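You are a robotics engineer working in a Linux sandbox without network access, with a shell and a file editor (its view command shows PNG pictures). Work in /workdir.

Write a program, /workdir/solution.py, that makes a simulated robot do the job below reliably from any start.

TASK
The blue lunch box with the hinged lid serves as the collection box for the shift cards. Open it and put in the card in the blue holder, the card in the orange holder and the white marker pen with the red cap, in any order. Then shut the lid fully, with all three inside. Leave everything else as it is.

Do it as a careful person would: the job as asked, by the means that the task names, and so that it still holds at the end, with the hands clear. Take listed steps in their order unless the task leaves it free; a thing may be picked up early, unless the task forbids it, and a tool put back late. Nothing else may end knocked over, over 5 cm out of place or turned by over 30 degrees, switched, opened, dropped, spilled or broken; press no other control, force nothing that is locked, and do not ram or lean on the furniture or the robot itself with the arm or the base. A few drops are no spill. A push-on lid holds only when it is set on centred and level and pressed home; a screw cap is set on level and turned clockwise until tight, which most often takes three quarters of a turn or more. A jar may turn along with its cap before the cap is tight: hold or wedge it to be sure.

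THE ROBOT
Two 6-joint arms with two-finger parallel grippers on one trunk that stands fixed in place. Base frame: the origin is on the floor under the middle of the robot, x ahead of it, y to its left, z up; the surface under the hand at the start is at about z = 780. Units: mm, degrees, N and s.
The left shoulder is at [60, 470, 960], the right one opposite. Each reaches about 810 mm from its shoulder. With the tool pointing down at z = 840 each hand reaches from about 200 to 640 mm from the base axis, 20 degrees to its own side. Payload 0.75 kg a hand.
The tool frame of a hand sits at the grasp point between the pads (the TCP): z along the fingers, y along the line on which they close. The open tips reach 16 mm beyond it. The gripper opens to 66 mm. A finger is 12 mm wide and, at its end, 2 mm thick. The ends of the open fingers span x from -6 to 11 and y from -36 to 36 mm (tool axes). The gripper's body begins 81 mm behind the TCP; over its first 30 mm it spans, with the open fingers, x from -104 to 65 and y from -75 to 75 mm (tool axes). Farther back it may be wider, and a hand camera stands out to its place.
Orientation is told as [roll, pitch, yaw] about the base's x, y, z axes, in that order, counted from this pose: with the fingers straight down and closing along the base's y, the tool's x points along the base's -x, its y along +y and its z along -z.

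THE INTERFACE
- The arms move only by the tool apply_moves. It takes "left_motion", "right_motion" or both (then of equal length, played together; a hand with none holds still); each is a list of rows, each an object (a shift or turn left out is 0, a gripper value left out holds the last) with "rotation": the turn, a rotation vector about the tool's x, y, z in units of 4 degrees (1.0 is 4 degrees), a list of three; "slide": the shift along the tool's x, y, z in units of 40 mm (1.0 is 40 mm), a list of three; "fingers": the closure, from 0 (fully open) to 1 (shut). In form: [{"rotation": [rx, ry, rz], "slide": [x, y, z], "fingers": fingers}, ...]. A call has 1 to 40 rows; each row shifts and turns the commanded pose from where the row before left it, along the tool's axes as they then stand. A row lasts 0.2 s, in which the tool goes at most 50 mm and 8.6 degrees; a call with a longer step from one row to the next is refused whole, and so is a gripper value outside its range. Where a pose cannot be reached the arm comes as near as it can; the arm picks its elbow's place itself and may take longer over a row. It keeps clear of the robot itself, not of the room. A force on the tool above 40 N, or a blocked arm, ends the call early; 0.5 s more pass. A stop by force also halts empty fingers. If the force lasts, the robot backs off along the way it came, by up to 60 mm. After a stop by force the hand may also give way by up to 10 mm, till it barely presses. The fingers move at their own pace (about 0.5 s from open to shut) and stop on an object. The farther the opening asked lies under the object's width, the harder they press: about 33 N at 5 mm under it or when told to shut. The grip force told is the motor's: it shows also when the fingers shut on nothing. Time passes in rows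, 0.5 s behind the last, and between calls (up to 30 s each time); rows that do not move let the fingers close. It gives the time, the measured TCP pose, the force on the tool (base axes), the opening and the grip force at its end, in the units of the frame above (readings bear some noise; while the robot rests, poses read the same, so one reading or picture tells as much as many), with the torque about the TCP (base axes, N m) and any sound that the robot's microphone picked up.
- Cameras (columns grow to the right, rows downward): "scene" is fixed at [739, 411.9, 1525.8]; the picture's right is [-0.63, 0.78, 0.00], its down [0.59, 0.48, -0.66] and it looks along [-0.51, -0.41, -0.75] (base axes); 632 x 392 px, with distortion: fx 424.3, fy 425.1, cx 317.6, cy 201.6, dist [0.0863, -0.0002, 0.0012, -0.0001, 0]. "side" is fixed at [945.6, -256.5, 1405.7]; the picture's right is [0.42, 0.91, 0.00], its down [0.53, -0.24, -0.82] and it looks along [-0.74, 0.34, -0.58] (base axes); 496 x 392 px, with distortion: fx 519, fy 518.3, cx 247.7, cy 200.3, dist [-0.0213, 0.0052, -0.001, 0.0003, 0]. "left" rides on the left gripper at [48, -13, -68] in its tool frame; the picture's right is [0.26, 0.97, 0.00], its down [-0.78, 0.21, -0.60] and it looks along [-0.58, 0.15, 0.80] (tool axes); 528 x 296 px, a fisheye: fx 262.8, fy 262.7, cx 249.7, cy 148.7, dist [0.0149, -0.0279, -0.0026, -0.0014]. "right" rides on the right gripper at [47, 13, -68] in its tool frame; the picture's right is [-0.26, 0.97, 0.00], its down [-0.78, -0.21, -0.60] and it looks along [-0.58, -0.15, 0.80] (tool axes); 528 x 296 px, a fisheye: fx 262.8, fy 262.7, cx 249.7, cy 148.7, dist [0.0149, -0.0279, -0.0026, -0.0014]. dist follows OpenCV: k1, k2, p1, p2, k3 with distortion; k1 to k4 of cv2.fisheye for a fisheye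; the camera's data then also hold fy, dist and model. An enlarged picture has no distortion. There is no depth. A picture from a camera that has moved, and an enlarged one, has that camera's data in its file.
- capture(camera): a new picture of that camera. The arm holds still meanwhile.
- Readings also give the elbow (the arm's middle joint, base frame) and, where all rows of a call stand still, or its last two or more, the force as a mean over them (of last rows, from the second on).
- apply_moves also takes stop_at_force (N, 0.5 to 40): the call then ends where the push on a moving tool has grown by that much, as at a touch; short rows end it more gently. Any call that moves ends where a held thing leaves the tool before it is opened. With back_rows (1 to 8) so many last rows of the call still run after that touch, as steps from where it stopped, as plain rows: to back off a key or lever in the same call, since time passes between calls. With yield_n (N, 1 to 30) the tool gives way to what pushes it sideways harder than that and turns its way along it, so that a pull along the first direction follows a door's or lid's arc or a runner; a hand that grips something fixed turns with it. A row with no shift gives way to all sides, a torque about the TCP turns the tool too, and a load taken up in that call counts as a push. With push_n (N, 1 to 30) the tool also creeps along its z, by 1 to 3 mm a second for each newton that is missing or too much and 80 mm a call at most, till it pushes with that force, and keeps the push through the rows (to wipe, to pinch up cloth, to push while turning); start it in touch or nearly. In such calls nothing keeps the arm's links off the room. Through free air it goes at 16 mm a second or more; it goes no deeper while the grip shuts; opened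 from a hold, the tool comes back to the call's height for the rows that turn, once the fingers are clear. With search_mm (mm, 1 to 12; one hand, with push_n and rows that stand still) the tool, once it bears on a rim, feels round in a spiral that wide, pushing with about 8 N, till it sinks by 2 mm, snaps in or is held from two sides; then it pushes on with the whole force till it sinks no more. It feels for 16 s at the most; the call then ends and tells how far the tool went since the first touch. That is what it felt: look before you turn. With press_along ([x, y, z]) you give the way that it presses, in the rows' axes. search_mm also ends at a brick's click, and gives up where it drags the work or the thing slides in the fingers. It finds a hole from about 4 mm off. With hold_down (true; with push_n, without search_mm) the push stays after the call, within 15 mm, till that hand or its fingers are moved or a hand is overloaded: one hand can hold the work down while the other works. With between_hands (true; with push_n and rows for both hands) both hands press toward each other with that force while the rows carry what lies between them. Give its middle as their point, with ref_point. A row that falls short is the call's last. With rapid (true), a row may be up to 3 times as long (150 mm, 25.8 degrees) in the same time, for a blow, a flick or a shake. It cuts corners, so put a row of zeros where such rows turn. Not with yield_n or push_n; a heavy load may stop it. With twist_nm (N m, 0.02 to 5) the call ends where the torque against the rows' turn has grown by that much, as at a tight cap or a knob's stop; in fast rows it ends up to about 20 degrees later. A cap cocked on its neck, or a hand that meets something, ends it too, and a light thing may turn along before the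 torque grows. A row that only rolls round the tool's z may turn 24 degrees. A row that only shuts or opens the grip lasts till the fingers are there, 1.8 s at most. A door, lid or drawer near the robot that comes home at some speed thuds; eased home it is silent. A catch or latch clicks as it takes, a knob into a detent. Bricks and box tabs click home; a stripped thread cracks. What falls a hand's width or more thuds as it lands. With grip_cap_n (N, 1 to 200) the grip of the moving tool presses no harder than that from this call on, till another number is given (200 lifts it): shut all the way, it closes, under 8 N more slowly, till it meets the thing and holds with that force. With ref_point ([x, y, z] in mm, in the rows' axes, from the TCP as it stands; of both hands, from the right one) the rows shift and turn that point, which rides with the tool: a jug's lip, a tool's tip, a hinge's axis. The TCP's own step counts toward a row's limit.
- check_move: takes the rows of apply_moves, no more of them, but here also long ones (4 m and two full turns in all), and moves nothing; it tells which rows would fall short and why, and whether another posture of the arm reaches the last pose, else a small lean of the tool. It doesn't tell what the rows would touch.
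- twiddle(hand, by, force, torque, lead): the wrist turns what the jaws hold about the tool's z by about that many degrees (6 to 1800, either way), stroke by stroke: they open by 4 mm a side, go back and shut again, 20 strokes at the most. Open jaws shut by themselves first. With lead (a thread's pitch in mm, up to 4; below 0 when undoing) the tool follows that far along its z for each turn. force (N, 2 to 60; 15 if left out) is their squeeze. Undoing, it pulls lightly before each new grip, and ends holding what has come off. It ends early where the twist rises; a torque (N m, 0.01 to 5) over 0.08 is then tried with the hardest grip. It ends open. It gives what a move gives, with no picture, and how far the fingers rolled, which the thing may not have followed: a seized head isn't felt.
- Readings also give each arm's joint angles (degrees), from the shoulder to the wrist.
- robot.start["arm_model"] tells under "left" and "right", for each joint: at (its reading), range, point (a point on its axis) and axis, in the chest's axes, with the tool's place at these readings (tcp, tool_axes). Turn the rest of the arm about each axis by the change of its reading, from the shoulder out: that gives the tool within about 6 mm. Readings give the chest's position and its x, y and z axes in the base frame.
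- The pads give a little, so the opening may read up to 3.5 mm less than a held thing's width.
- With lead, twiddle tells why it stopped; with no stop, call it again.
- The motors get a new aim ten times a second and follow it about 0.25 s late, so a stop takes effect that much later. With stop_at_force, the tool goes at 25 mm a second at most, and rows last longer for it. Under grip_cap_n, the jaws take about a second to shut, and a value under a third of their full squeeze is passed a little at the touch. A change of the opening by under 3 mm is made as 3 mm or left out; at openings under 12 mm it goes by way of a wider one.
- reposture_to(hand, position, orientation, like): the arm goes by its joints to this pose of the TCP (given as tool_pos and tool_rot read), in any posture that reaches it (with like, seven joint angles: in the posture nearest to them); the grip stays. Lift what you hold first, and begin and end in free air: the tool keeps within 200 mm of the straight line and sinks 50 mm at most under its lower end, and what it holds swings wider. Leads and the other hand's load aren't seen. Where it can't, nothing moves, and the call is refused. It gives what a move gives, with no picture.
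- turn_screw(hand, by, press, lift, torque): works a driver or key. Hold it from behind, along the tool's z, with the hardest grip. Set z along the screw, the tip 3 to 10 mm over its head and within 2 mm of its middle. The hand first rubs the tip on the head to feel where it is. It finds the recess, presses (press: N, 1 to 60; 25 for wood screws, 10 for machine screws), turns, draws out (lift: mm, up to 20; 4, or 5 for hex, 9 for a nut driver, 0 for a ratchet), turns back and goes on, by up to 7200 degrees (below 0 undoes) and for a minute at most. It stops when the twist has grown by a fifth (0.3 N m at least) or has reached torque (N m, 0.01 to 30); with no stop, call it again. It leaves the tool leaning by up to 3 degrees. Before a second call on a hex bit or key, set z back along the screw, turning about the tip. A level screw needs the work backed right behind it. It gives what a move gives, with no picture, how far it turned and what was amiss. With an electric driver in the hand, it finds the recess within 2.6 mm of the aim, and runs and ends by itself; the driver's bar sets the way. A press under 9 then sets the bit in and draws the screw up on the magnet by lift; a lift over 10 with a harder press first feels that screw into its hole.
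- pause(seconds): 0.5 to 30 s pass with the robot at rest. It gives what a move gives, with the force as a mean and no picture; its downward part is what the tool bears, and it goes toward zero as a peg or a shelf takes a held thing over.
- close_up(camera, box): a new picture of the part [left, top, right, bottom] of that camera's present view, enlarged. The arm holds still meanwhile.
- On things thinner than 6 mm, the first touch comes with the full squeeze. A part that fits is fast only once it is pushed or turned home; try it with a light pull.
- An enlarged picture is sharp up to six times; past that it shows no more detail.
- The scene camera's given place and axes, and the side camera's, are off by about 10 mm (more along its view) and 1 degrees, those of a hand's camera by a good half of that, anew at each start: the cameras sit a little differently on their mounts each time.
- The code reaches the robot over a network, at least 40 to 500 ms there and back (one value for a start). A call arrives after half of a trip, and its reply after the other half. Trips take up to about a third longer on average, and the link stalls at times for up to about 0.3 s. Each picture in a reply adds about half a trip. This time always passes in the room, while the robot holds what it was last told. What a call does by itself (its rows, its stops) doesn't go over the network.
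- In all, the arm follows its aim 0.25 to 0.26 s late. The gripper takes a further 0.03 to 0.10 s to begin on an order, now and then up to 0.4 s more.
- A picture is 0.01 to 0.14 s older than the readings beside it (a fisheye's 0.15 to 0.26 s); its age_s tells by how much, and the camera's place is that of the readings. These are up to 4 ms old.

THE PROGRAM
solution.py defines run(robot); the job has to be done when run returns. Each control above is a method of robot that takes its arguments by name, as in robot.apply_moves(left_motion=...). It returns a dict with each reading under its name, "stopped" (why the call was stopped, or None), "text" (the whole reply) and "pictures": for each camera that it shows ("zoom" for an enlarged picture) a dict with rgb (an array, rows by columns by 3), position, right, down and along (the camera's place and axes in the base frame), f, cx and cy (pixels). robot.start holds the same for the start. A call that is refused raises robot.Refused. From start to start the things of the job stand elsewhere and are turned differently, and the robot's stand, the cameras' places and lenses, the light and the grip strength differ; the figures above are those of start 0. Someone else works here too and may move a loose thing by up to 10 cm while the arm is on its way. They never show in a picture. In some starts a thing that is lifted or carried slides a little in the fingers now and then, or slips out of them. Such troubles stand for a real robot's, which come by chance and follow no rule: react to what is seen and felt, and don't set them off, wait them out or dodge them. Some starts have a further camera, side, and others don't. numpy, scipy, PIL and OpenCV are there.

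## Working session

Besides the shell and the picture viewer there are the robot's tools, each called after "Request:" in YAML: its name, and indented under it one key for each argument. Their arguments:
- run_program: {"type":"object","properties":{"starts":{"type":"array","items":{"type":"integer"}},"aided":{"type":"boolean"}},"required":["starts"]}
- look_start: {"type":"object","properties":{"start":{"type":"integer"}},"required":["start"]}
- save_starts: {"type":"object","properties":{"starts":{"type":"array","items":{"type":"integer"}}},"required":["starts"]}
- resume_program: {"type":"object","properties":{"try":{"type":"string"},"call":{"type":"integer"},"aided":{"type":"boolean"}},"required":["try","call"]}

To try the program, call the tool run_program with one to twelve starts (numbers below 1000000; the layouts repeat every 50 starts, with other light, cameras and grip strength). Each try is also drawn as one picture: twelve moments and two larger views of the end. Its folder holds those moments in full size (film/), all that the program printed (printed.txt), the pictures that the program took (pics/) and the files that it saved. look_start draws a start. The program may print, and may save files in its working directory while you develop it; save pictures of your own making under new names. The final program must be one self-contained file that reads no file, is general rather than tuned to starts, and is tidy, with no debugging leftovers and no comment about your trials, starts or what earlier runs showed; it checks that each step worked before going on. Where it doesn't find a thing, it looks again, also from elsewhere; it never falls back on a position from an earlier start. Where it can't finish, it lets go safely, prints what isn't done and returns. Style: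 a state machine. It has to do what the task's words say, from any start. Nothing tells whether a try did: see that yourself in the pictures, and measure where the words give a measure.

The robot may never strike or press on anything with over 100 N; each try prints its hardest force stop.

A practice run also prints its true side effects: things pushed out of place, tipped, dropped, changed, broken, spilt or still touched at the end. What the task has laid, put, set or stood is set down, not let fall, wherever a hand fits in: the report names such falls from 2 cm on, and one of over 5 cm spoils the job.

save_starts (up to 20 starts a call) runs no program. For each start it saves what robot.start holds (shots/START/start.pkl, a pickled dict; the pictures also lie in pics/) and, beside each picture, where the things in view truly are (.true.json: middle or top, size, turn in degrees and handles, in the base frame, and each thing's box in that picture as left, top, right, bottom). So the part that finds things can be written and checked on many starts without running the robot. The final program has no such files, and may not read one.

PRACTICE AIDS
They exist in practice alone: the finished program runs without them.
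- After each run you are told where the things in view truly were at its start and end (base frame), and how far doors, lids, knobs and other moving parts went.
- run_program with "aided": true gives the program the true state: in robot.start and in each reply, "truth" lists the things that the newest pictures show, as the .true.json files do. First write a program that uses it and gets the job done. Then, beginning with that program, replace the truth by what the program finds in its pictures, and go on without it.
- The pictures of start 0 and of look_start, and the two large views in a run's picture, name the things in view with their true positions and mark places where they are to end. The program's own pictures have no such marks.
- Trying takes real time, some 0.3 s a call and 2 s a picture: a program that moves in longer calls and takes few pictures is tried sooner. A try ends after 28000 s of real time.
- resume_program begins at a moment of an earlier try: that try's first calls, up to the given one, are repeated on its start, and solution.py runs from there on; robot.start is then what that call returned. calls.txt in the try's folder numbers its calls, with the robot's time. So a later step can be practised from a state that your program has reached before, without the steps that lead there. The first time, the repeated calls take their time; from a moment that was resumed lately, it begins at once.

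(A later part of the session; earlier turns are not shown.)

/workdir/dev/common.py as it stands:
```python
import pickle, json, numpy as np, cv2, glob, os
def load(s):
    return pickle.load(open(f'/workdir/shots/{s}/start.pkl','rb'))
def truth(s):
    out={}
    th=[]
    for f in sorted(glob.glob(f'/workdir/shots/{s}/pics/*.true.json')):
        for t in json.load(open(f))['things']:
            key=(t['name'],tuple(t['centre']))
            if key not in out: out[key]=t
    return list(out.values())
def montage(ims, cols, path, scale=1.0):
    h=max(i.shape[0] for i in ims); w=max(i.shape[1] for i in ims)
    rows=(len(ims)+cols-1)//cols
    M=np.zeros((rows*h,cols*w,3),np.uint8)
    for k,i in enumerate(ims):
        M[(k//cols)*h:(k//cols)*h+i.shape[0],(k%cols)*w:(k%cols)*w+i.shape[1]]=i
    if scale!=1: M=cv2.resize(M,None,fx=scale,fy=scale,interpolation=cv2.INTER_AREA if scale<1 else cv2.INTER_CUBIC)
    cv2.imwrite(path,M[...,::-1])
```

View /workdir/tmp/scene0.png

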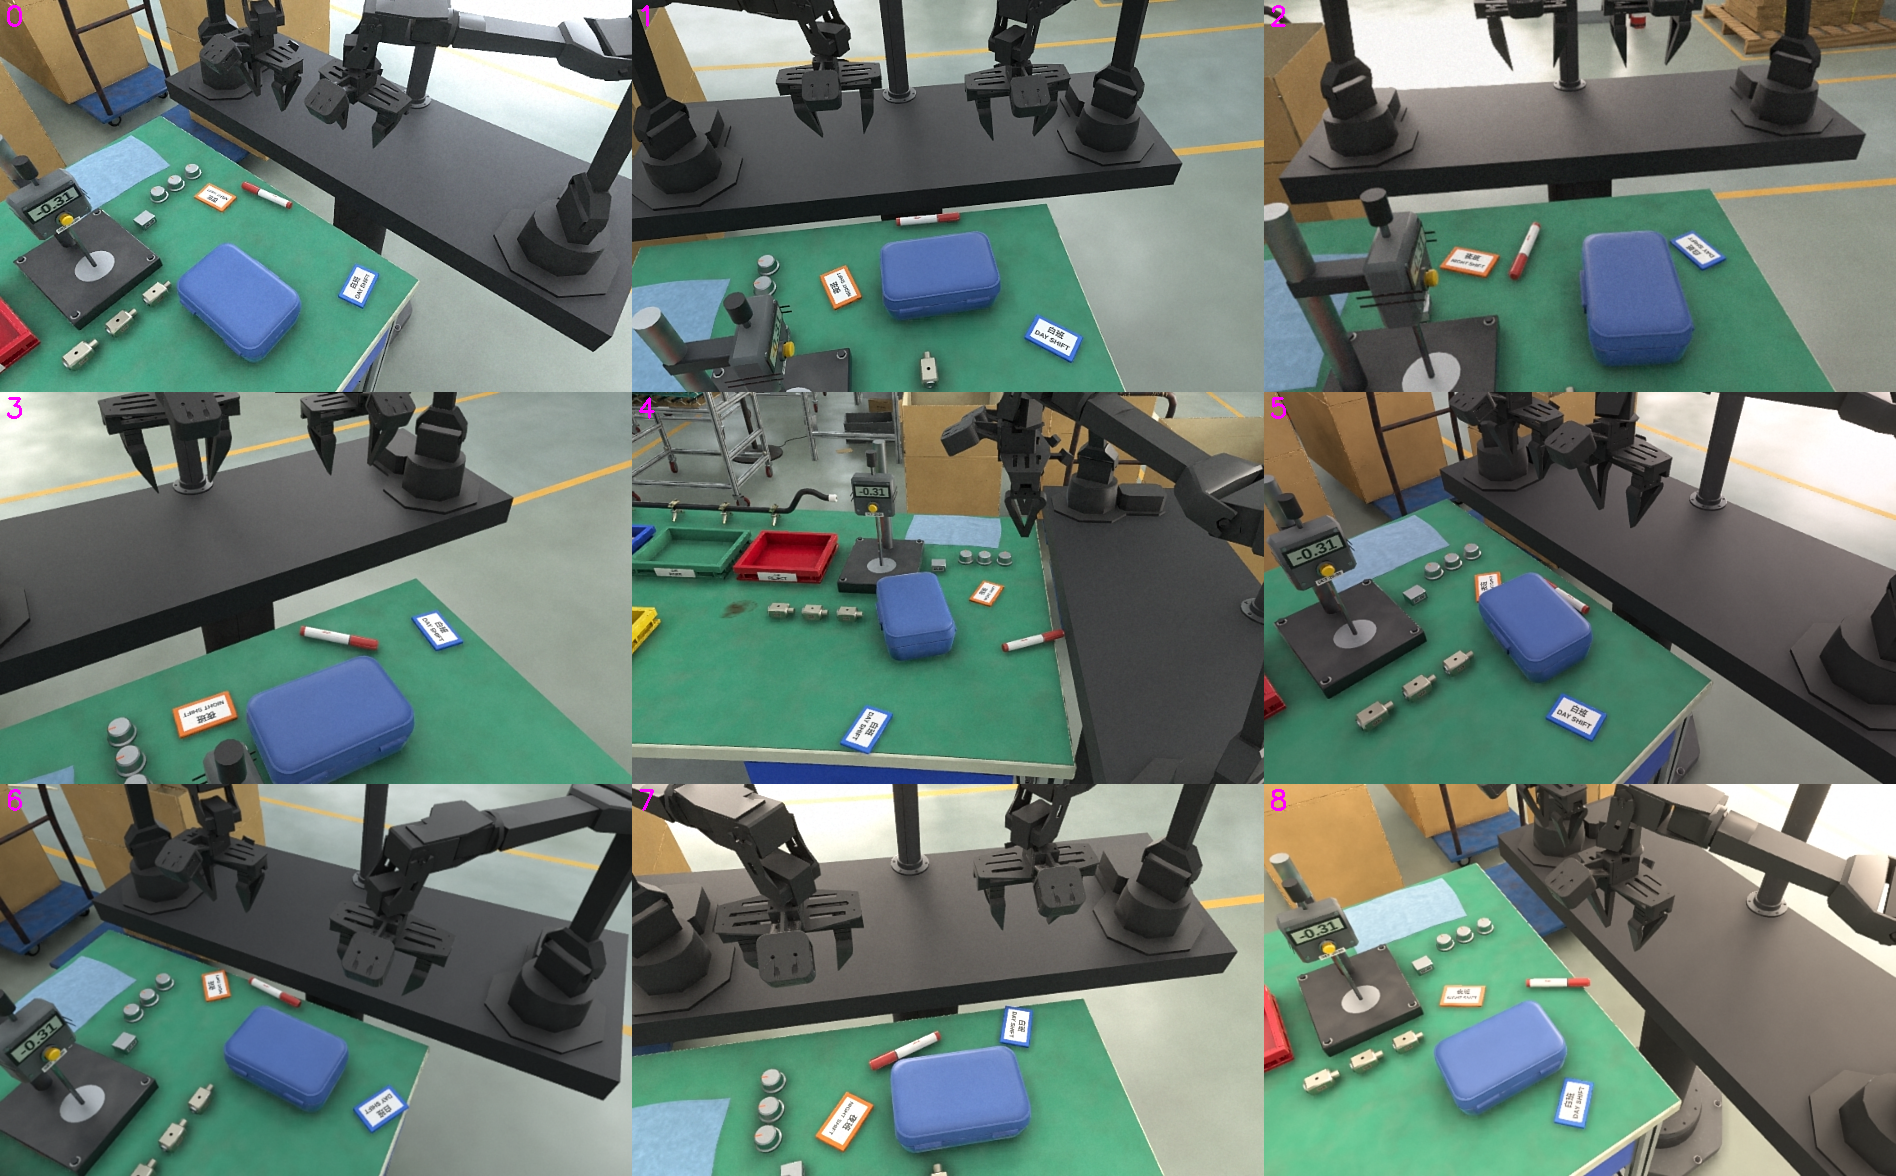

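```bash
cd /workdir/dev; sed -i "s/key=(t\['name'\],tuple(t\['centre'\]))/t.setdefault('centre',t.get('top',[0,0,0])); key=(t['name'],tuple(t['centre']))/" common.py; python3 -c "
from common import *
names=set()
for s in range(40):
    d=load(s); T=truth(s)
    lid=[t for t in T if 'lid' in t['name']][0]
    h=np.array(lid['handles'][0]); p=np.array(lid['pivot'])
    ang=np.degrees(np.arctan2(*(h-p)[[1,0]]))
    cards=[(t['centre'][:2],t['yaw']) for t in T if 'card' in t['name']]
    pen=[(t['centre'][:2],t['yaw']) for t in T if 'pen' in t['name']]
    g=[t['centre'] for t in T if 'plunger' in t['name']]
    box=[t for t in T if t['name']=='lunch box']
    names|={t['name'] for t in T}
    print(s,'S' if 'side' in d['pictures'] else '-', 'lid',lid['centre'],'front %.0f'%ang, box[0]['size'] if box else None,'cards',cards,'pen',pen,'g',g)
print(names)
" | sed 's/\.0//g'
```

```text
0 S lid [524, 66, 847] front 180 [210, 138, 43] cards [([343, 211], -168), ([367, -190], -82)] pen [([287, -99], -80)] g [[650, -210, 1004]]
1 S lid [389, 32, 847] front -178 [210, 138, 43] cards [([527, 213], 50), ([367, -153], -159)] pen [([223, 29], 89)] g [[600, -210, 1004]]
2 S lid [552, 14, 847] front -93 [210, 138, 43] cards [([437, 159], -157), ([414, -234], 66)] pen [([402, -140], -18)] g [[650, -260, 1004]]
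3 S lid [490, -33, 847] front 178 [210, 138, 43] cards [([391, 239], -7), ([371, -177], -95)] pen [([334, 74], 47)] g [[650, -210, 1004]]
4 S lid [500, 32, 847] front 17 [210, 138, 43] cards [([542, 303], 72), ([343, -99], -112)] pen [([247, 67], -156)] g [[600, -160, 1004]]
5 S lid [363, 4, 847] front -8 [210, 138, 43] cards [([425, 184], 107), ([339, -174], -123)] pen [([247, -39], -86)] g [[600, -210, 1004]]
6 S lid [368, 66, 847] front 177 [210, 138, 43] cards [([374, 258], -30), ([253, -185], -137)] pen [([219, -52], 83)] g [[600, -210, 1004]]
7 S lid [392, 10, 847] front 180 [210, 138, 43] cards [([251, 148], -21), ([388, -174], -36)] pen [([274, -65], -70)] g [[600, -210, 1004]]
8 S lid [480, 13, 847] front -91 [210, 138, 43] cards [([412, 149], -135), ([477, -180], 146)] pen [([295, -96], 147)] g [[650, -260, 1004]]
9 S lid [507, -90, 847] front -110 [210, 138, 43] cards [([551, 119], 11), ([466, -230], 180)] pen [([325, 61], 169)] g [[600, -260, 1004]]
10 S lid [470, 51, 847] front -177 [210, 138, 43] cards [([382, 229], 37), ([338, -152], 31)] pen [([300, 126], 1)] g [[600, -160, 1004]]
11 S lid [447, 1, 847] front -97 [210, 138, 43] cards [([519, 195], -168), ([293, -194], 177)] pen [([251, 16], 101)] g [[600, -260, 1004]]
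12 S lid [534, 163, 847] front -92 [182, 110] cards [([408, 307], 73), ([391, -103], -111)] pen [([364, 160], 96)] g [[650, -160, 1004]]
13 S lid [453, -27, 847] front 174 [210, 138, 43] cards [([412, 196], 123), ([392, -192], -1)] pen [([248, -8], -142)] g [[600, -210, 1004]]
14 S lid [474, 16, 847] front -177 [210, 138, 43] cards [([650, 153], -63), ([460, -174], 76)] pen [([320, -121], -6)] g [[600, -260, 1004]]
15 S lid [437, 99, 847] front 180 [210, 138, 43] cards [([550, 254], -176), ([313, -70], 167)] pen [([284, 210], -156)] g [[600, -160, 1004]]
16 S lid [525, -26, 847] front 2 [210, 138, 43] cards [([667, 203], -175), ([340, -194], -137)] pen [([276, 110], 106)] g [[600, -210, 1004]]
17 S lid [479, 124, 847] front -88 [210, 138, 43] cards [([476, 278], 6), ([327, -178], -81)] pen [([294, 71], -151)] g [[600, -210, 1004]]
18 S lid [452, 49, 847] front 12 [210, 138, 43] cards [([489, 262], 17), ([362, -168], -18)] pen [([320, -9], -94)] g [[700, -210, 1004]]
19 S lid [479, -11, 847] front -178 [210, 138, 43] cards [([563, 196], -47), ([443, -191], -158)] pen [([337, -138], -104)] g [[600, -260, 1004]]
20 S lid [440, 59, 847] front 80 [210, 138, 43] cards [([676, 215], 92), ([528, -91], -11)] pen [([343, -96], -42)] g [[600, -210, 1004]]
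21 S lid [510, 67, 847] front -167 [210, 138, 43] cards [([671, 179], -39), ([340, -105], 33)] pen [([347, 138], 130)] g [[600, -210, 1004]]
22 S lid [487, 51, 847] front 180 [210, 138, 43] cards [([473, 218], 163), ([346, -98], -137)] pen [([321, 34], 107)] g [[650, -210, 1004]]
23 S lid [524, 60, 847] front 180 [210, 138, 43] cards [([443, 252], 0), ([394, -75], 176)] pen [([379, 124], 75)] g [[600, -160, 1004]]
24 S lid [372, -40, 847] front 180 [210, 138, 43] cards [([342, 141], 101), ([302, -253], 134)] pen [([266, -15], -91)] g [[600, -260, 1004]]
25 S lid [445, 10, 847] front 180 [210, 138, 43] cards [([292, 208], 37), ([436, -163], -65)] pen [([288, -81], 107)] g [[650, -210, 1004]]
26 S lid [499, 2, 847] front 3 [210, 138, 43] cards [([482, 212], 148), ([318, -121], 4)] pen [([299, -7], -59)] g [[650, -210, 1004]]
27 S lid [621, 34, 847] front 86 None cards [([392, 156], 143), ([414, -236], -175)] pen [([294, -160], 92)] g [[650, -260, 1004]]
28 S lid [436, -18, 847] front 174 [210, 138, 43] cards [([448, 199], -84), ([353, -199], -45)] pen [([285, -52], 60)] g [[650, -210, 1004]]
29 S lid [499, 65, 847] front -91 [210, 138, 43] cards [([410, 261], 158), ([437, -162], -138)] pen [([303, -91], -37)] g [[600, -210, 1004]]
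30 S lid [560, -40, 847] front 180 [210, 138, 43] cards [([592, 154], 109), ([377, -276], 173)] pen [([413, 86], 14)] g [[600, -260, 1004]]
31 S lid [438, 175, 847] front -8 [210, 138, 43] cards [([247, 279], 52), ([255, -112], 47)] pen [([255, 103], -144)] g [[600, -160, 1004]]
32 S lid [525, 70, 847] front -155 [210, 138, 43] cards [([541, 259], 41), ([406, -152], -144)] pen [([329, 75], 162)] g [[650, -160, 1004]]
33 S lid [369, 31, 847] front -6 [210, 138, 43] cards [([472, 232], 31), ([345, -201], 161)] pen [([222, 45], 74)] g [[600, -210, 1004]]
34 S lid [528, 146, 847] front 2 [210, 138, 43] cards [([645, 242], -79), ([333, -152], -120)] pen [([318, 93], -127)] g [[600, -210, 1004]]
35 S lid [395, -9, 847] front 179 [210, 138, 43] cards [([450, 168], 67), ([385, -182], -133)] pen [([248, -8], -57)] g [[600, -210, 1004]]
36 S lid [527, 187, 847] front 7 [210, 138, 43] cards [([636, 428], -173), ([326, 100], -78)] pen [([333, 340], -54)] g []
37 S lid [453, 10, 847] front 180 [210, 138, 43] cards [([429, 199], -109), ([334, -203], -17)] pen [([309, -37], -108)] g [[650, -210, 1004]]
38 S lid [450, 9, 847] front -169 [210, 138, 43] cards [([338, 199], 81), ([285, -143], -13)] pen [([270, 55], 0)] g [[600, -210, 1004]]
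39 S lid [547, 70, 847] front -94 [210, 138, 43] cards [([453, 222], 2), ([323, -216], 0)] pen [([298, 59], -38)] g [[600, -210, 1004]]
{'second lunch box lid', 'main bench right drawer', 'marker pen', 'steel hob knob', 'height gauge set key', '20 mm gauge block', 'height gauge plunger', 'cotton rag', 'drilled valve casting', 'shift card holder', 'lunch box'}
```

View /workdir/tmp/scene9.png

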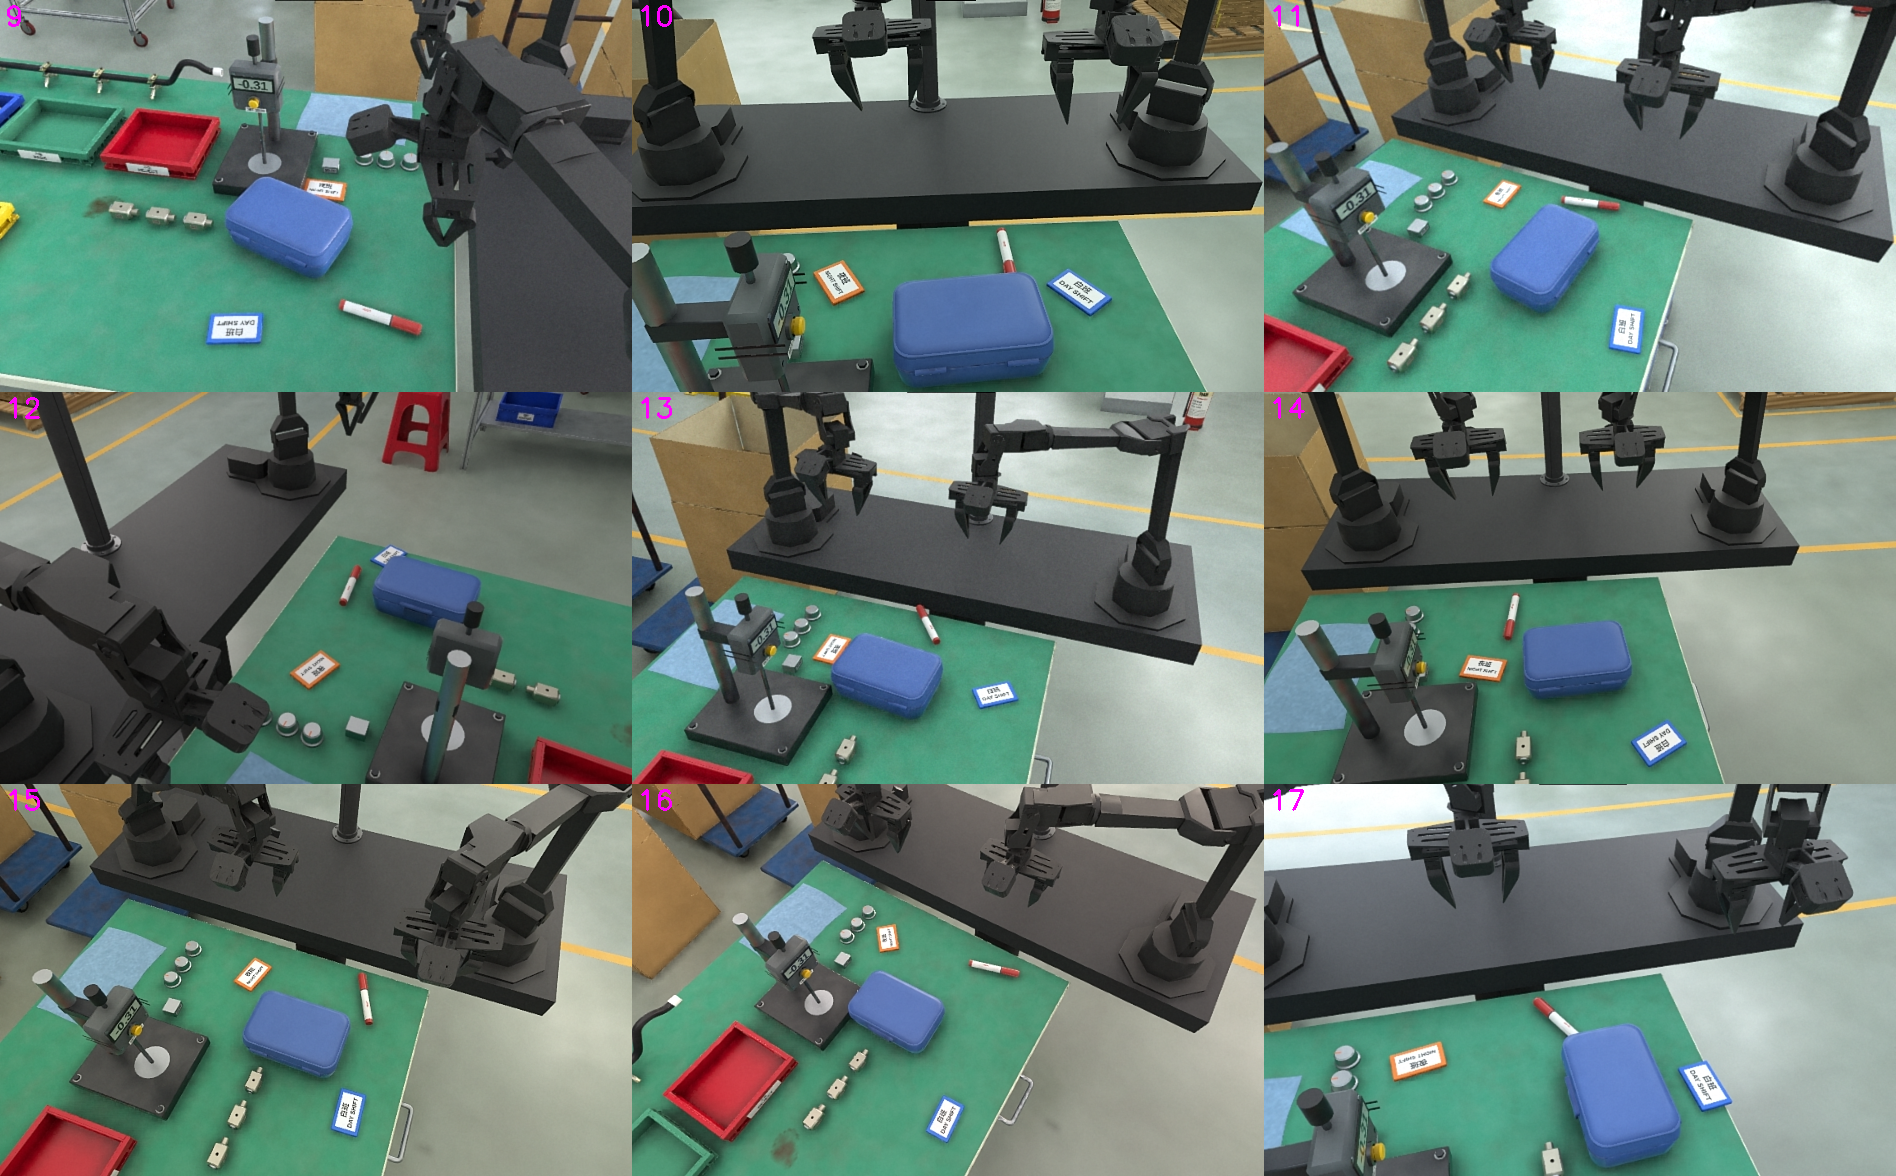

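```bash
cd /workdir/dev; python3 -c "
from common import *
for g in range(0,40,10):
    ims=[]
    for s in range(g,min(40,g+10)):
        for c in ['left','right']:
            im=load(s)['pictures'][c]['rgb'].copy(); cv2.putText(im,str(s),(5,25),0,0.9,(255,0,255),2); ims.append(im)
    montage(ims,4,f'../tmp/hand{g}.png')
for s in [12,27,36]:
    print([t for t in truth(s) if 'lunch' in t['name']])
for s in range(40):
    d=load(s); print(s,[(c,np.round(p['position']).tolist(),p['rgb'].shape[:2],p['f']) for c,p in d['pictures'].items() if c in ('scene','side','left')])
"
```

```text
[{'name': 'second lunch box lid', 'centre': [534.0, 163.0, 847.0], 'handles': [[531.0, 94.0, 830.0]], 'moves': 'turns', 'axis': [-1.0, 0.05, 0.0], 'pivot': [537.0, 237.0, 824.0], 'now': -0.0, 'shut_open': [0.0, 105.0], 'box': [109, 75, 197, 200]}, {'name': 'lunch box', 'top': [534.0, 166.0, 784.0], 'size': [182.0, 110.0], 'yaw': -3.0, 'centre': [534.0, 166.0, 784.0]}, {'name': 'lunch box', 'centre': [534.0, 166.0, 801.0], 'size': [210.0, 138.0, 43.0], 'yaw': -3.0, 'tilt': 0, 'foot_top_z': [780.0, 823.0], 'box': [120, 71, 200, 187]}]
[{'name': 'second lunch box lid', 'centre': [621.0, 34.0, 847.0], 'handles': [[626.0, 103.0, 830.0]], 'moves': 'turns', 'axis': [1.0, -0.07, 0.0], 'pivot': [616.0, -40.0, 824.0], 'now': -0.0, 'shut_open': [0.0, 105.0], 'box': [129, 151, 188, 232]}]
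[{'name': 'second lunch box lid', 'centre': [527.0, 187.0, 847.0], 'handles': [[595.0, 196.0, 830.0]], 'moves': 'turns', 'axis': [0.13, -0.99, 0.0], 'pivot': [454.0, 178.0, 824.0], 'now': -0.0, 'shut_open': [0.0, 105.0], 'box': [61, 77, 189, 171]}, {'name': 'lunch box', 'centre': [524.0, 187.0, 801.0], 'size': [210.0, 138.0, 43.0], 'yaw': 97.0, 'tilt': 0, 'foot_top_z': [780.0, 823.0], 'box': [72, 71, 190, 149]}]
0 [('scene', [739.0, 412.0, 1526.0], (392, 632), 424.3), ('left', [214.0, 111.0, 1141.0], (296, 528), 262.8), ('side', [946.0, -256.0, 1406.0], (392, 496), 519.0)]
1 [('scene', [943.0, -16.0, 1524.0], (392, 632), 480.8), ('left', [267.0, 154.0, 1142.0], (296, 528), 262.8), ('side', [202.0, -905.0, 1745.0], (392, 496), 519.0)]
2 [('scene', [1069.0, -110.0, 1366.0], (392, 632), 477.7), ('left', [232.0, 71.0, 1141.0], (296, 528), 262.8), ('side', [592.0, -686.0, 1366.0], (392, 496), 468.0)]
3 [('scene', [881.0, -262.0, 1438.0], (392, 632), 525.5), ('left', [214.0, 112.0, 1141.0], (296, 528), 262.8), ('side', [803.0, 417.0, 1447.0], (392, 496), 458.1)]
4 [('scene', [360.0, 828.0, 1452.0], (392, 632), 491.3), ('left', [260.0, 164.0, 1194.0], (296, 528), 262.8), ('side', [988.0, 316.0, 1451.0], (392, 496), 441.7)]
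5 [('scene', [714.0, 480.0, 1439.0], (392, 632), 453.4), ('left', [220.0, 100.0, 1141.0], (296, 528), 262.8), ('side', [-219.0, -440.0, 1501.0], (392, 496), 519.0)]
6 [('scene', [766.0, 342.0, 1521.0], (392, 632), 446.4), ('left', [303.0, 214.0, 1142.0], (296, 528), 262.8), ('side', [-280.0, 426.0, 1522.0], (392, 496), 519.0)]
7 [('scene', [741.0, -86.0, 1534.0], (392, 632), 480.1), ('left', [216.0, 109.0, 1141.0], (296, 528), 262.8), ('side', [784.0, -732.0, 1614.0], (392, 496), 519.0)]
8 [('scene', [601.0, 462.0, 1524.0], (392, 632), 460.5), ('left', [231.0, 67.0, 1141.0], (296, 528), 262.8), ('side', [1096.0, 172.0, 1768.0], (392, 496), 519.0)]
9 [('scene', [336.0, 558.0, 1528.0], (392, 632), 525.5), ('left', [224.0, 88.0, 1141.0], (296, 528), 262.8), ('side', [1215.0, -38.0, 1761.0], (392, 496), 519.0)]
10 [('scene', [964.0, 20.0, 1381.0], (392, 632), 517.5), ('left', [304.0, 217.0, 1142.0], (296, 528), 262.8), ('side', [599.0, 685.0, 1849.0], (392, 496), 519.0)]
11 [('scene', [914.0, 286.0, 1476.0], (392, 632), 427.8), ('left', [266.0, 152.0, 1142.0], (296, 528), 262.8), ('side', [992.0, -666.0, 1681.0], (392, 496), 519.0)]
12 [('scene', [664.0, -699.0, 1539.0], (392, 632), 509.3), ('left', [270.0, 260.0, 1188.0], (296, 528), 262.8), ('side', [860.0, 458.0, 1538.0], (392, 496), 430.6)]
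13 [('scene', [1161.0, 297.0, 1643.0], (392, 632), 525.5), ('left', [213.0, 114.0, 1141.0], (296, 528), 262.8), ('side', [848.0, -284.0, 1441.0], (392, 496), 519.0)]
14 [('scene', [1052.0, -28.0, 1525.0], (392, 632), 447.6), ('left', [222.0, 97.0, 1162.0], (296, 528), 262.8), ('side', [622.0, -634.0, 1525.0], (392, 496), 514.6)]
15 [('scene', [798.0, 265.0, 1627.0], (392, 632), 417.3), ('left', [308.0, 304.0, 1142.0], (296, 528), 262.8), ('side', [1259.0, 416.0, 2199.0], (392, 496), 519.0)]
16 [('scene', [798.0, 311.0, 1706.0], (392, 632), 402.4), ('left', [213.0, 113.0, 1141.0], (296, 528), 262.8), ('side', [684.0, -432.0, 1708.0], (392, 496), 519.0)]
17 [('scene', [932.0, -33.0, 1516.0], (392, 632), 525.5), ('left', [375.0, 310.0, 1142.0], (296, 528), 262.8), ('side', [1021.0, 593.0, 1743.0], (392, 496), 519.0)]
18 [('scene', [905.0, -207.0, 1501.0], (392, 632), 525.5), ('left', [215.0, 118.0, 1185.0], (296, 528), 262.8), ('side', [314.0, 960.0, 1734.0], (392, 496), 519.0)]
19 [('scene', [1006.0, 346.0, 1385.0], (392, 632), 438.8), ('left', [224.0, 88.0, 1141.0], (296, 528), 262.8), ('side', [1089.0, -228.0, 1888.0], (392, 496), 519.0)]
20 [('scene', [1133.0, 73.0, 1416.0], (392, 632), 442.5), ('left', [253.0, 177.0, 1168.0], (296, 528), 262.8), ('side', [1740.0, 87.0, 1859.0], (392, 496), 519.0)]
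21 [('scene', [535.0, 771.0, 1395.0], (392, 632), 511.1), ('left', [267.0, 149.0, 1142.0], (296, 528), 262.8), ('side', [1020.0, 176.0, 1559.0], (392, 496), 407.8)]
22 [('scene', [763.0, 266.0, 1593.0], (392, 632), 454.6), ('left', [261.0, 164.0, 1142.0], (296, 528), 262.8), ('side', [1150.0, 453.0, 2208.0], (392, 496), 519.0)]
23 [('scene', [861.0, 92.0, 1531.0], (392, 632), 480.2), ('left', [243.0, 190.0, 1202.0], (296, 528), 262.8), ('side', [368.0, 730.0, 1336.0], (392, 496), 449.3)]
24 [('scene', [700.0, 331.0, 1479.0], (392, 632), 469.6), ('left', [235.0, 54.0, 1141.0], (296, 528), 262.8), ('side', [774.0, -332.0, 1479.0], (392, 496), 517.7)]
25 [('scene', [911.0, 139.0, 1400.0], (392, 632), 505.9), ('left', [229.0, 79.0, 1141.0], (296, 528), 262.8), ('side', [460.0, -891.0, 1592.0], (392, 496), 519.0)]
26 [('scene', [757.0, -347.0, 1507.0], (392, 632), 525.5), ('left', [219.0, 105.0, 1188.0], (296, 528), 262.8), ('side', [1087.0, 96.0, 1825.0], (392, 496), 519.0)]
27 [('scene', [858.0, 359.0, 1560.0], (392, 632), 398.9), ('left', [212.0, 117.0, 1182.0], (296, 528), 262.8), ('side', [769.0, -511.0, 1561.0], (392, 496), 519.0)]
28 [('scene', [774.0, 240.0, 1576.0], (392, 632), 462.0), ('left', [219.0, 101.0, 1141.0], (296, 528), 262.8), ('side', [871.0, -522.0, 1834.0], (392, 496), 519.0)]
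29 [('scene', [950.0, 283.0, 1395.0], (392, 632), 452.3), ('left', [262.0, 160.0, 1142.0], (296, 528), 262.8), ('side', [303.0, -641.0, 1367.0], (392, 496), 440.9)]
30 [('scene', [1352.0, 144.0, 1660.0], (392, 632), 525.5), ('left', [218.0, 107.0, 1141.0], (296, 528), 262.8), ('side', [712.0, 411.0, 1599.0], (392, 496), 434.8)]
31 [('scene', [641.0, 383.0, 1624.0], (392, 632), 433.5), ('left', [264.0, 310.0, 1200.0], (296, 528), 262.8), ('side', [864.0, -258.0, 1905.0], (392, 496), 519.0)]
32 [('scene', [781.0, 444.0, 1586.0], (392, 632), 419.7), ('left', [262.0, 161.0, 1184.0], (296, 528), 262.8), ('side', [737.0, -378.0, 1587.0], (392, 496), 519.0)]
33 [('scene', [686.0, -225.0, 1685.0], (392, 632), 525.5), ('left', [216.0, 112.0, 1142.0], (296, 528), 262.8), ('side', [739.0, 897.0, 1658.0], (392, 496), 519.0)]
34 [('scene', [775.0, 455.0, 1642.0], (392, 632), 412.4), ('left', [299.0, 224.0, 1142.0], (296, 528), 262.8), ('side', [1015.0, -574.0, 1825.0], (392, 496), 519.0)]
35 [('scene', [865.0, -137.0, 1509.0], (392, 632), 517.9), ('left', [218.0, 109.0, 1187.0], (296, 528), 262.8), ('side', [604.0, 515.0, 1509.0], (392, 496), 441.5)]
36 [('scene', [1267.0, 128.0, 1489.0], (392, 632), 502.1), ('left', [278.0, 327.0, 1178.0], (296, 528), 262.8), ('side', [758.0, -603.0, 1721.0], (392, 496), 469.5)]
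37 [('scene', [1285.0, 192.0, 1532.0], (392, 632), 525.5), ('left', [222.0, 94.0, 1184.0], (296, 528), 262.8), ('side', [876.0, -386.0, 1364.0], (392, 496), 519.0)]
38 [('scene', [896.0, 236.0, 1380.0], (392, 632), 445.5), ('left', [262.0, 159.0, 1173.0], (296, 528), 262.8), ('side', [577.0, -865.0, 1564.0], (392, 496), 519.0)]
39 [('scene', [966.0, -172.0, 1483.0], (392, 632), 518.4), ('left', [251.0, 177.0, 1172.0], (296, 528), 262.8), ('side', [916.0, 726.0, 1698.0], (392, 496), 519.0)]
```

View /workdir/tmp/scene27.png

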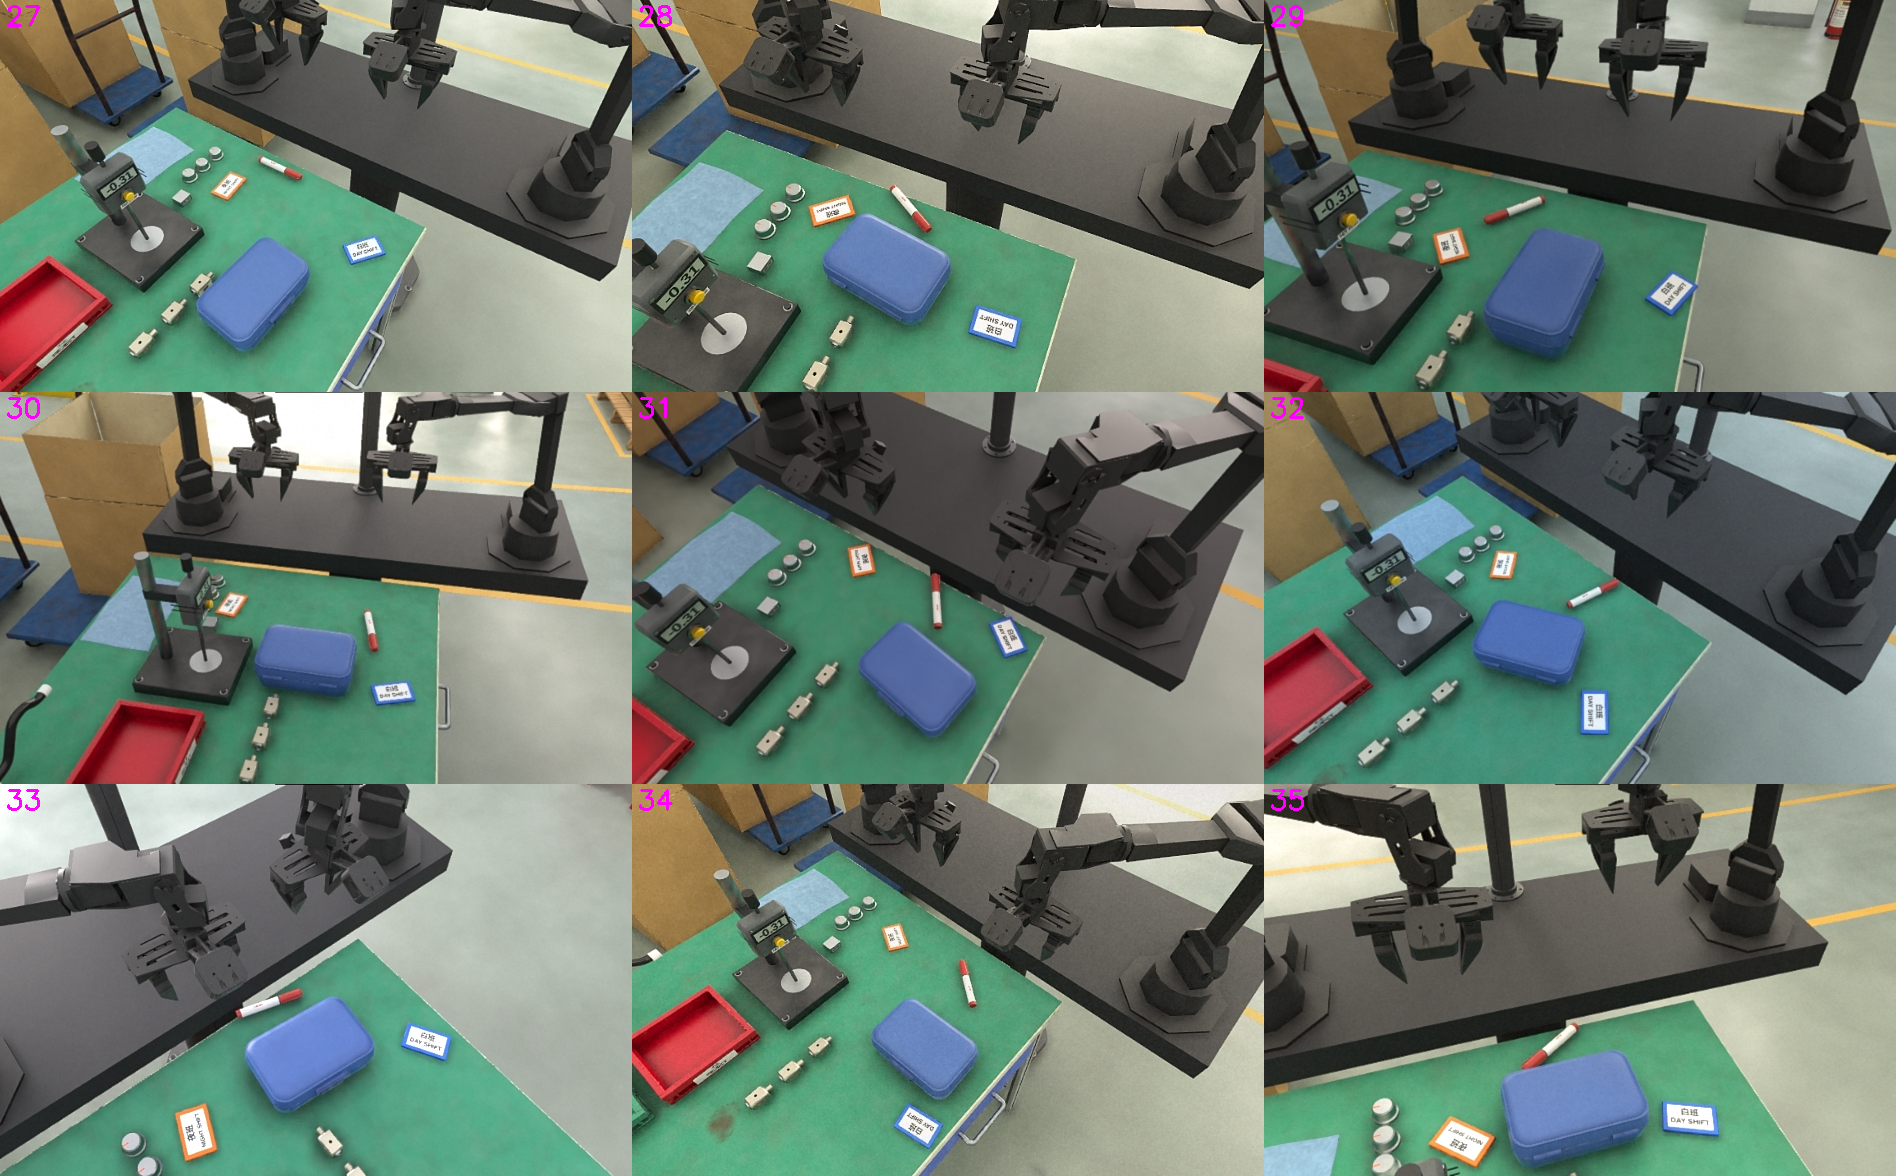

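View /workdir/tmp/hand0.png

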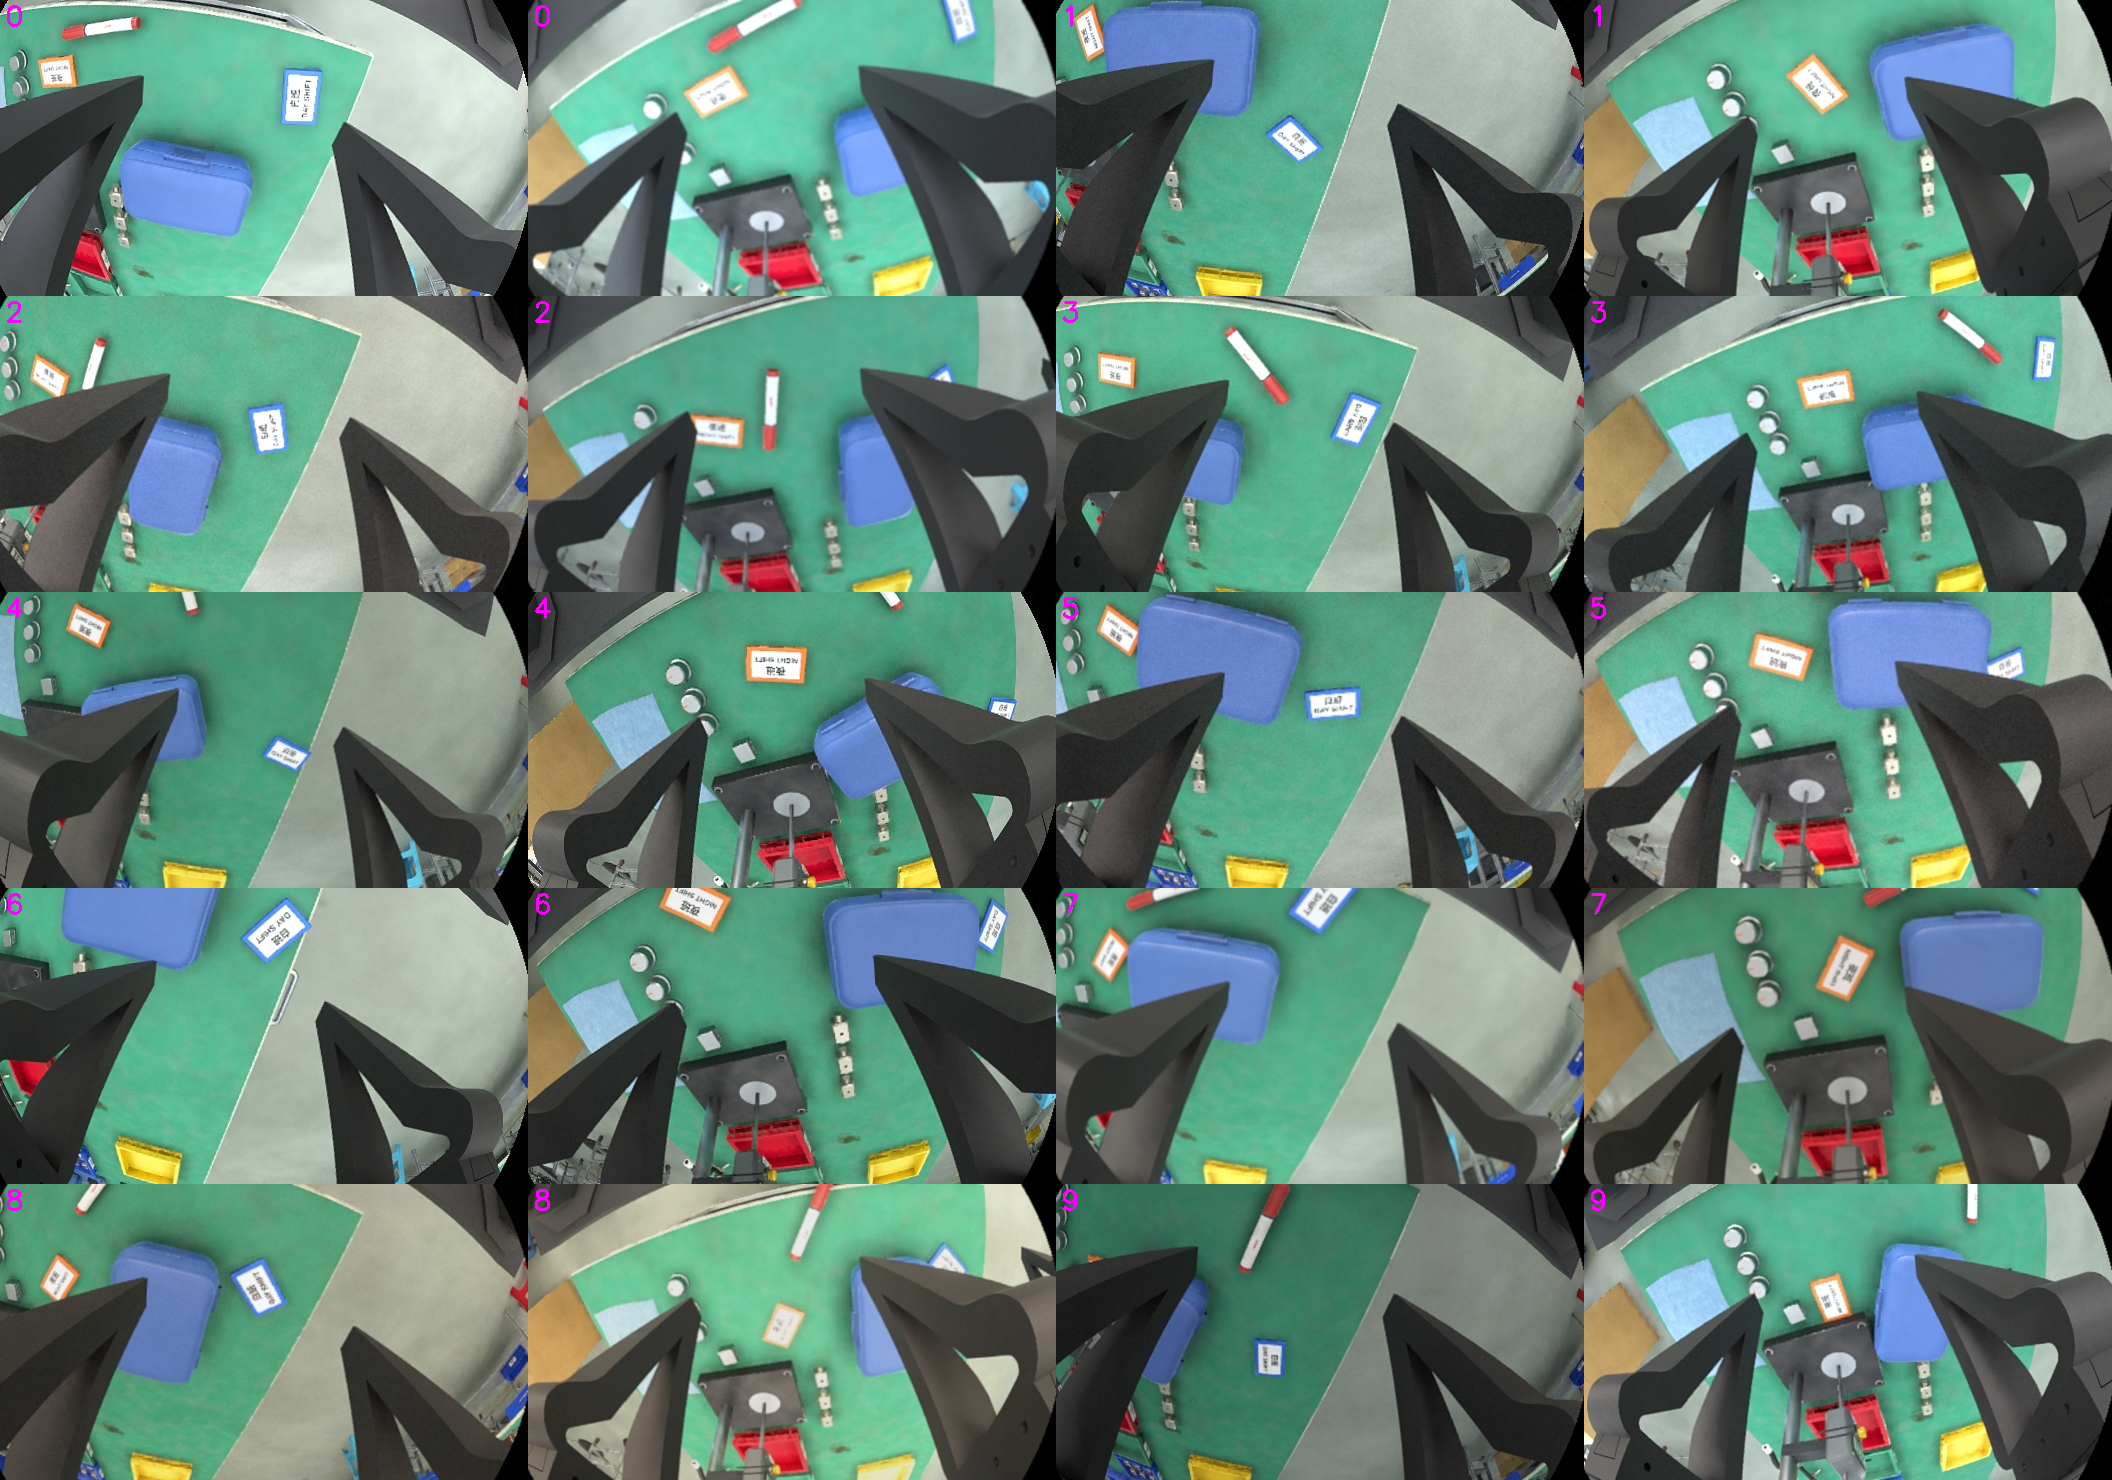

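```bash
cd /workdir; cat > solution.py <<'EOF'
import numpy as np, cv2, pickle
from scipy.spatial.transform import Rotation as Rot
R0=np.diag([-1.,1,-1])
def rpy(r): return Rot.from_euler('xyz',r,degrees=True).as_matrix()@R0
def proj(p,X):
    d=np.asarray(X,float)-p['position']; c=np.array([d@p['right'],d@p['down'],d@p['along']])
    return np.array([p['cx']+p['f']*c[0]/c[2],p['cy']+p['f']*c[1]/c[2]])
def rows(p0,Ra,p1,Rb,v=30,w=6,f=None):
    rv=Rot.from_matrix(Ra.T@Rb).as_rotvec()
    n=max(1,int(np.ceil(max(np.linalg.norm(p1-p0)/v,np.degrees(np.linalg.norm(rv))/w))))
    out=[];R=Ra
    for i in range(n):
        r={'rotation':(np.degrees(rv)/n/4).tolist(),'slide':(R.T@(p1-p0)/n/40).tolist()}
        if f is not None: r['fingers']=f
        out.append(r); R=R@Rot.from_rotvec(rv/n).as_matrix()
    return out
def run(robot):
    s=robot.start
    print([k for k in s], [a for a in dir(robot) if not a.startswith('_')])
    print(s['truth'])
    lid=[t for t in s['truth'] if 'lid' in t['name']][0]
    for c in ['scene','side']:
        u=proj(s['pictures'][c],lid['centre'])
        r=robot.close_up(camera=c,box=[int(u[0]-75),int(u[1]-60),int(u[0]+75),int(u[1]+75)])
        print(r['text']); print({k:(v if k!='rgb' else v.shape) for k,v in r['pictures']['zoom'].items()})
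    p=np.array(s['left_tool_pos']);R=rpy(s['left_tool_rot'])
    rp=np.array(s['right_tool_pos']);RR=rpy(s['right_tool_rot'])
    r=robot.apply_moves(right_motion=rows(rp,RR,np.array([280,-330,1080.]),rpy([0,0,0])))
    print(r['text'],list(r),list(r['pictures']))
    for tp,tr in [([400,66,950],[0,0,0]),([400,66,900],[0,0,0]),([400,66,850],[0,0,0]),([410,66,830],[0,-30,0]),([410,66,830],[0,-45,0]),([400,66,950],[0,0,0])]:
        tp=np.array(tp,float);TR=rpy(tr)
        rw=rows(p,R,tp,TR)
        print('CHECK',robot.check_move(left_motion=rw))
        r=robot.apply_moves(left_motion=rw); p,R=tp,TR
        print('CMD',tp,tr); print(r['text'])
        r=robot.capture(camera='left'); print(r['text'])
        r=robot.close_up(camera='left',box=[150,50,350,250]); 
    for f in [0.5,1.0,0]:
        r=robot.apply_moves(left_motion=[{'fingers':f}]);print(r['text'])
        r=robot.capture(camera='left')
    for i in range(3):
        r=robot.apply_moves(left_motion=[{}]);print(r['left_tool_pos'],r['left_tool_rot'])
EOF
```

```text
(no output)
```

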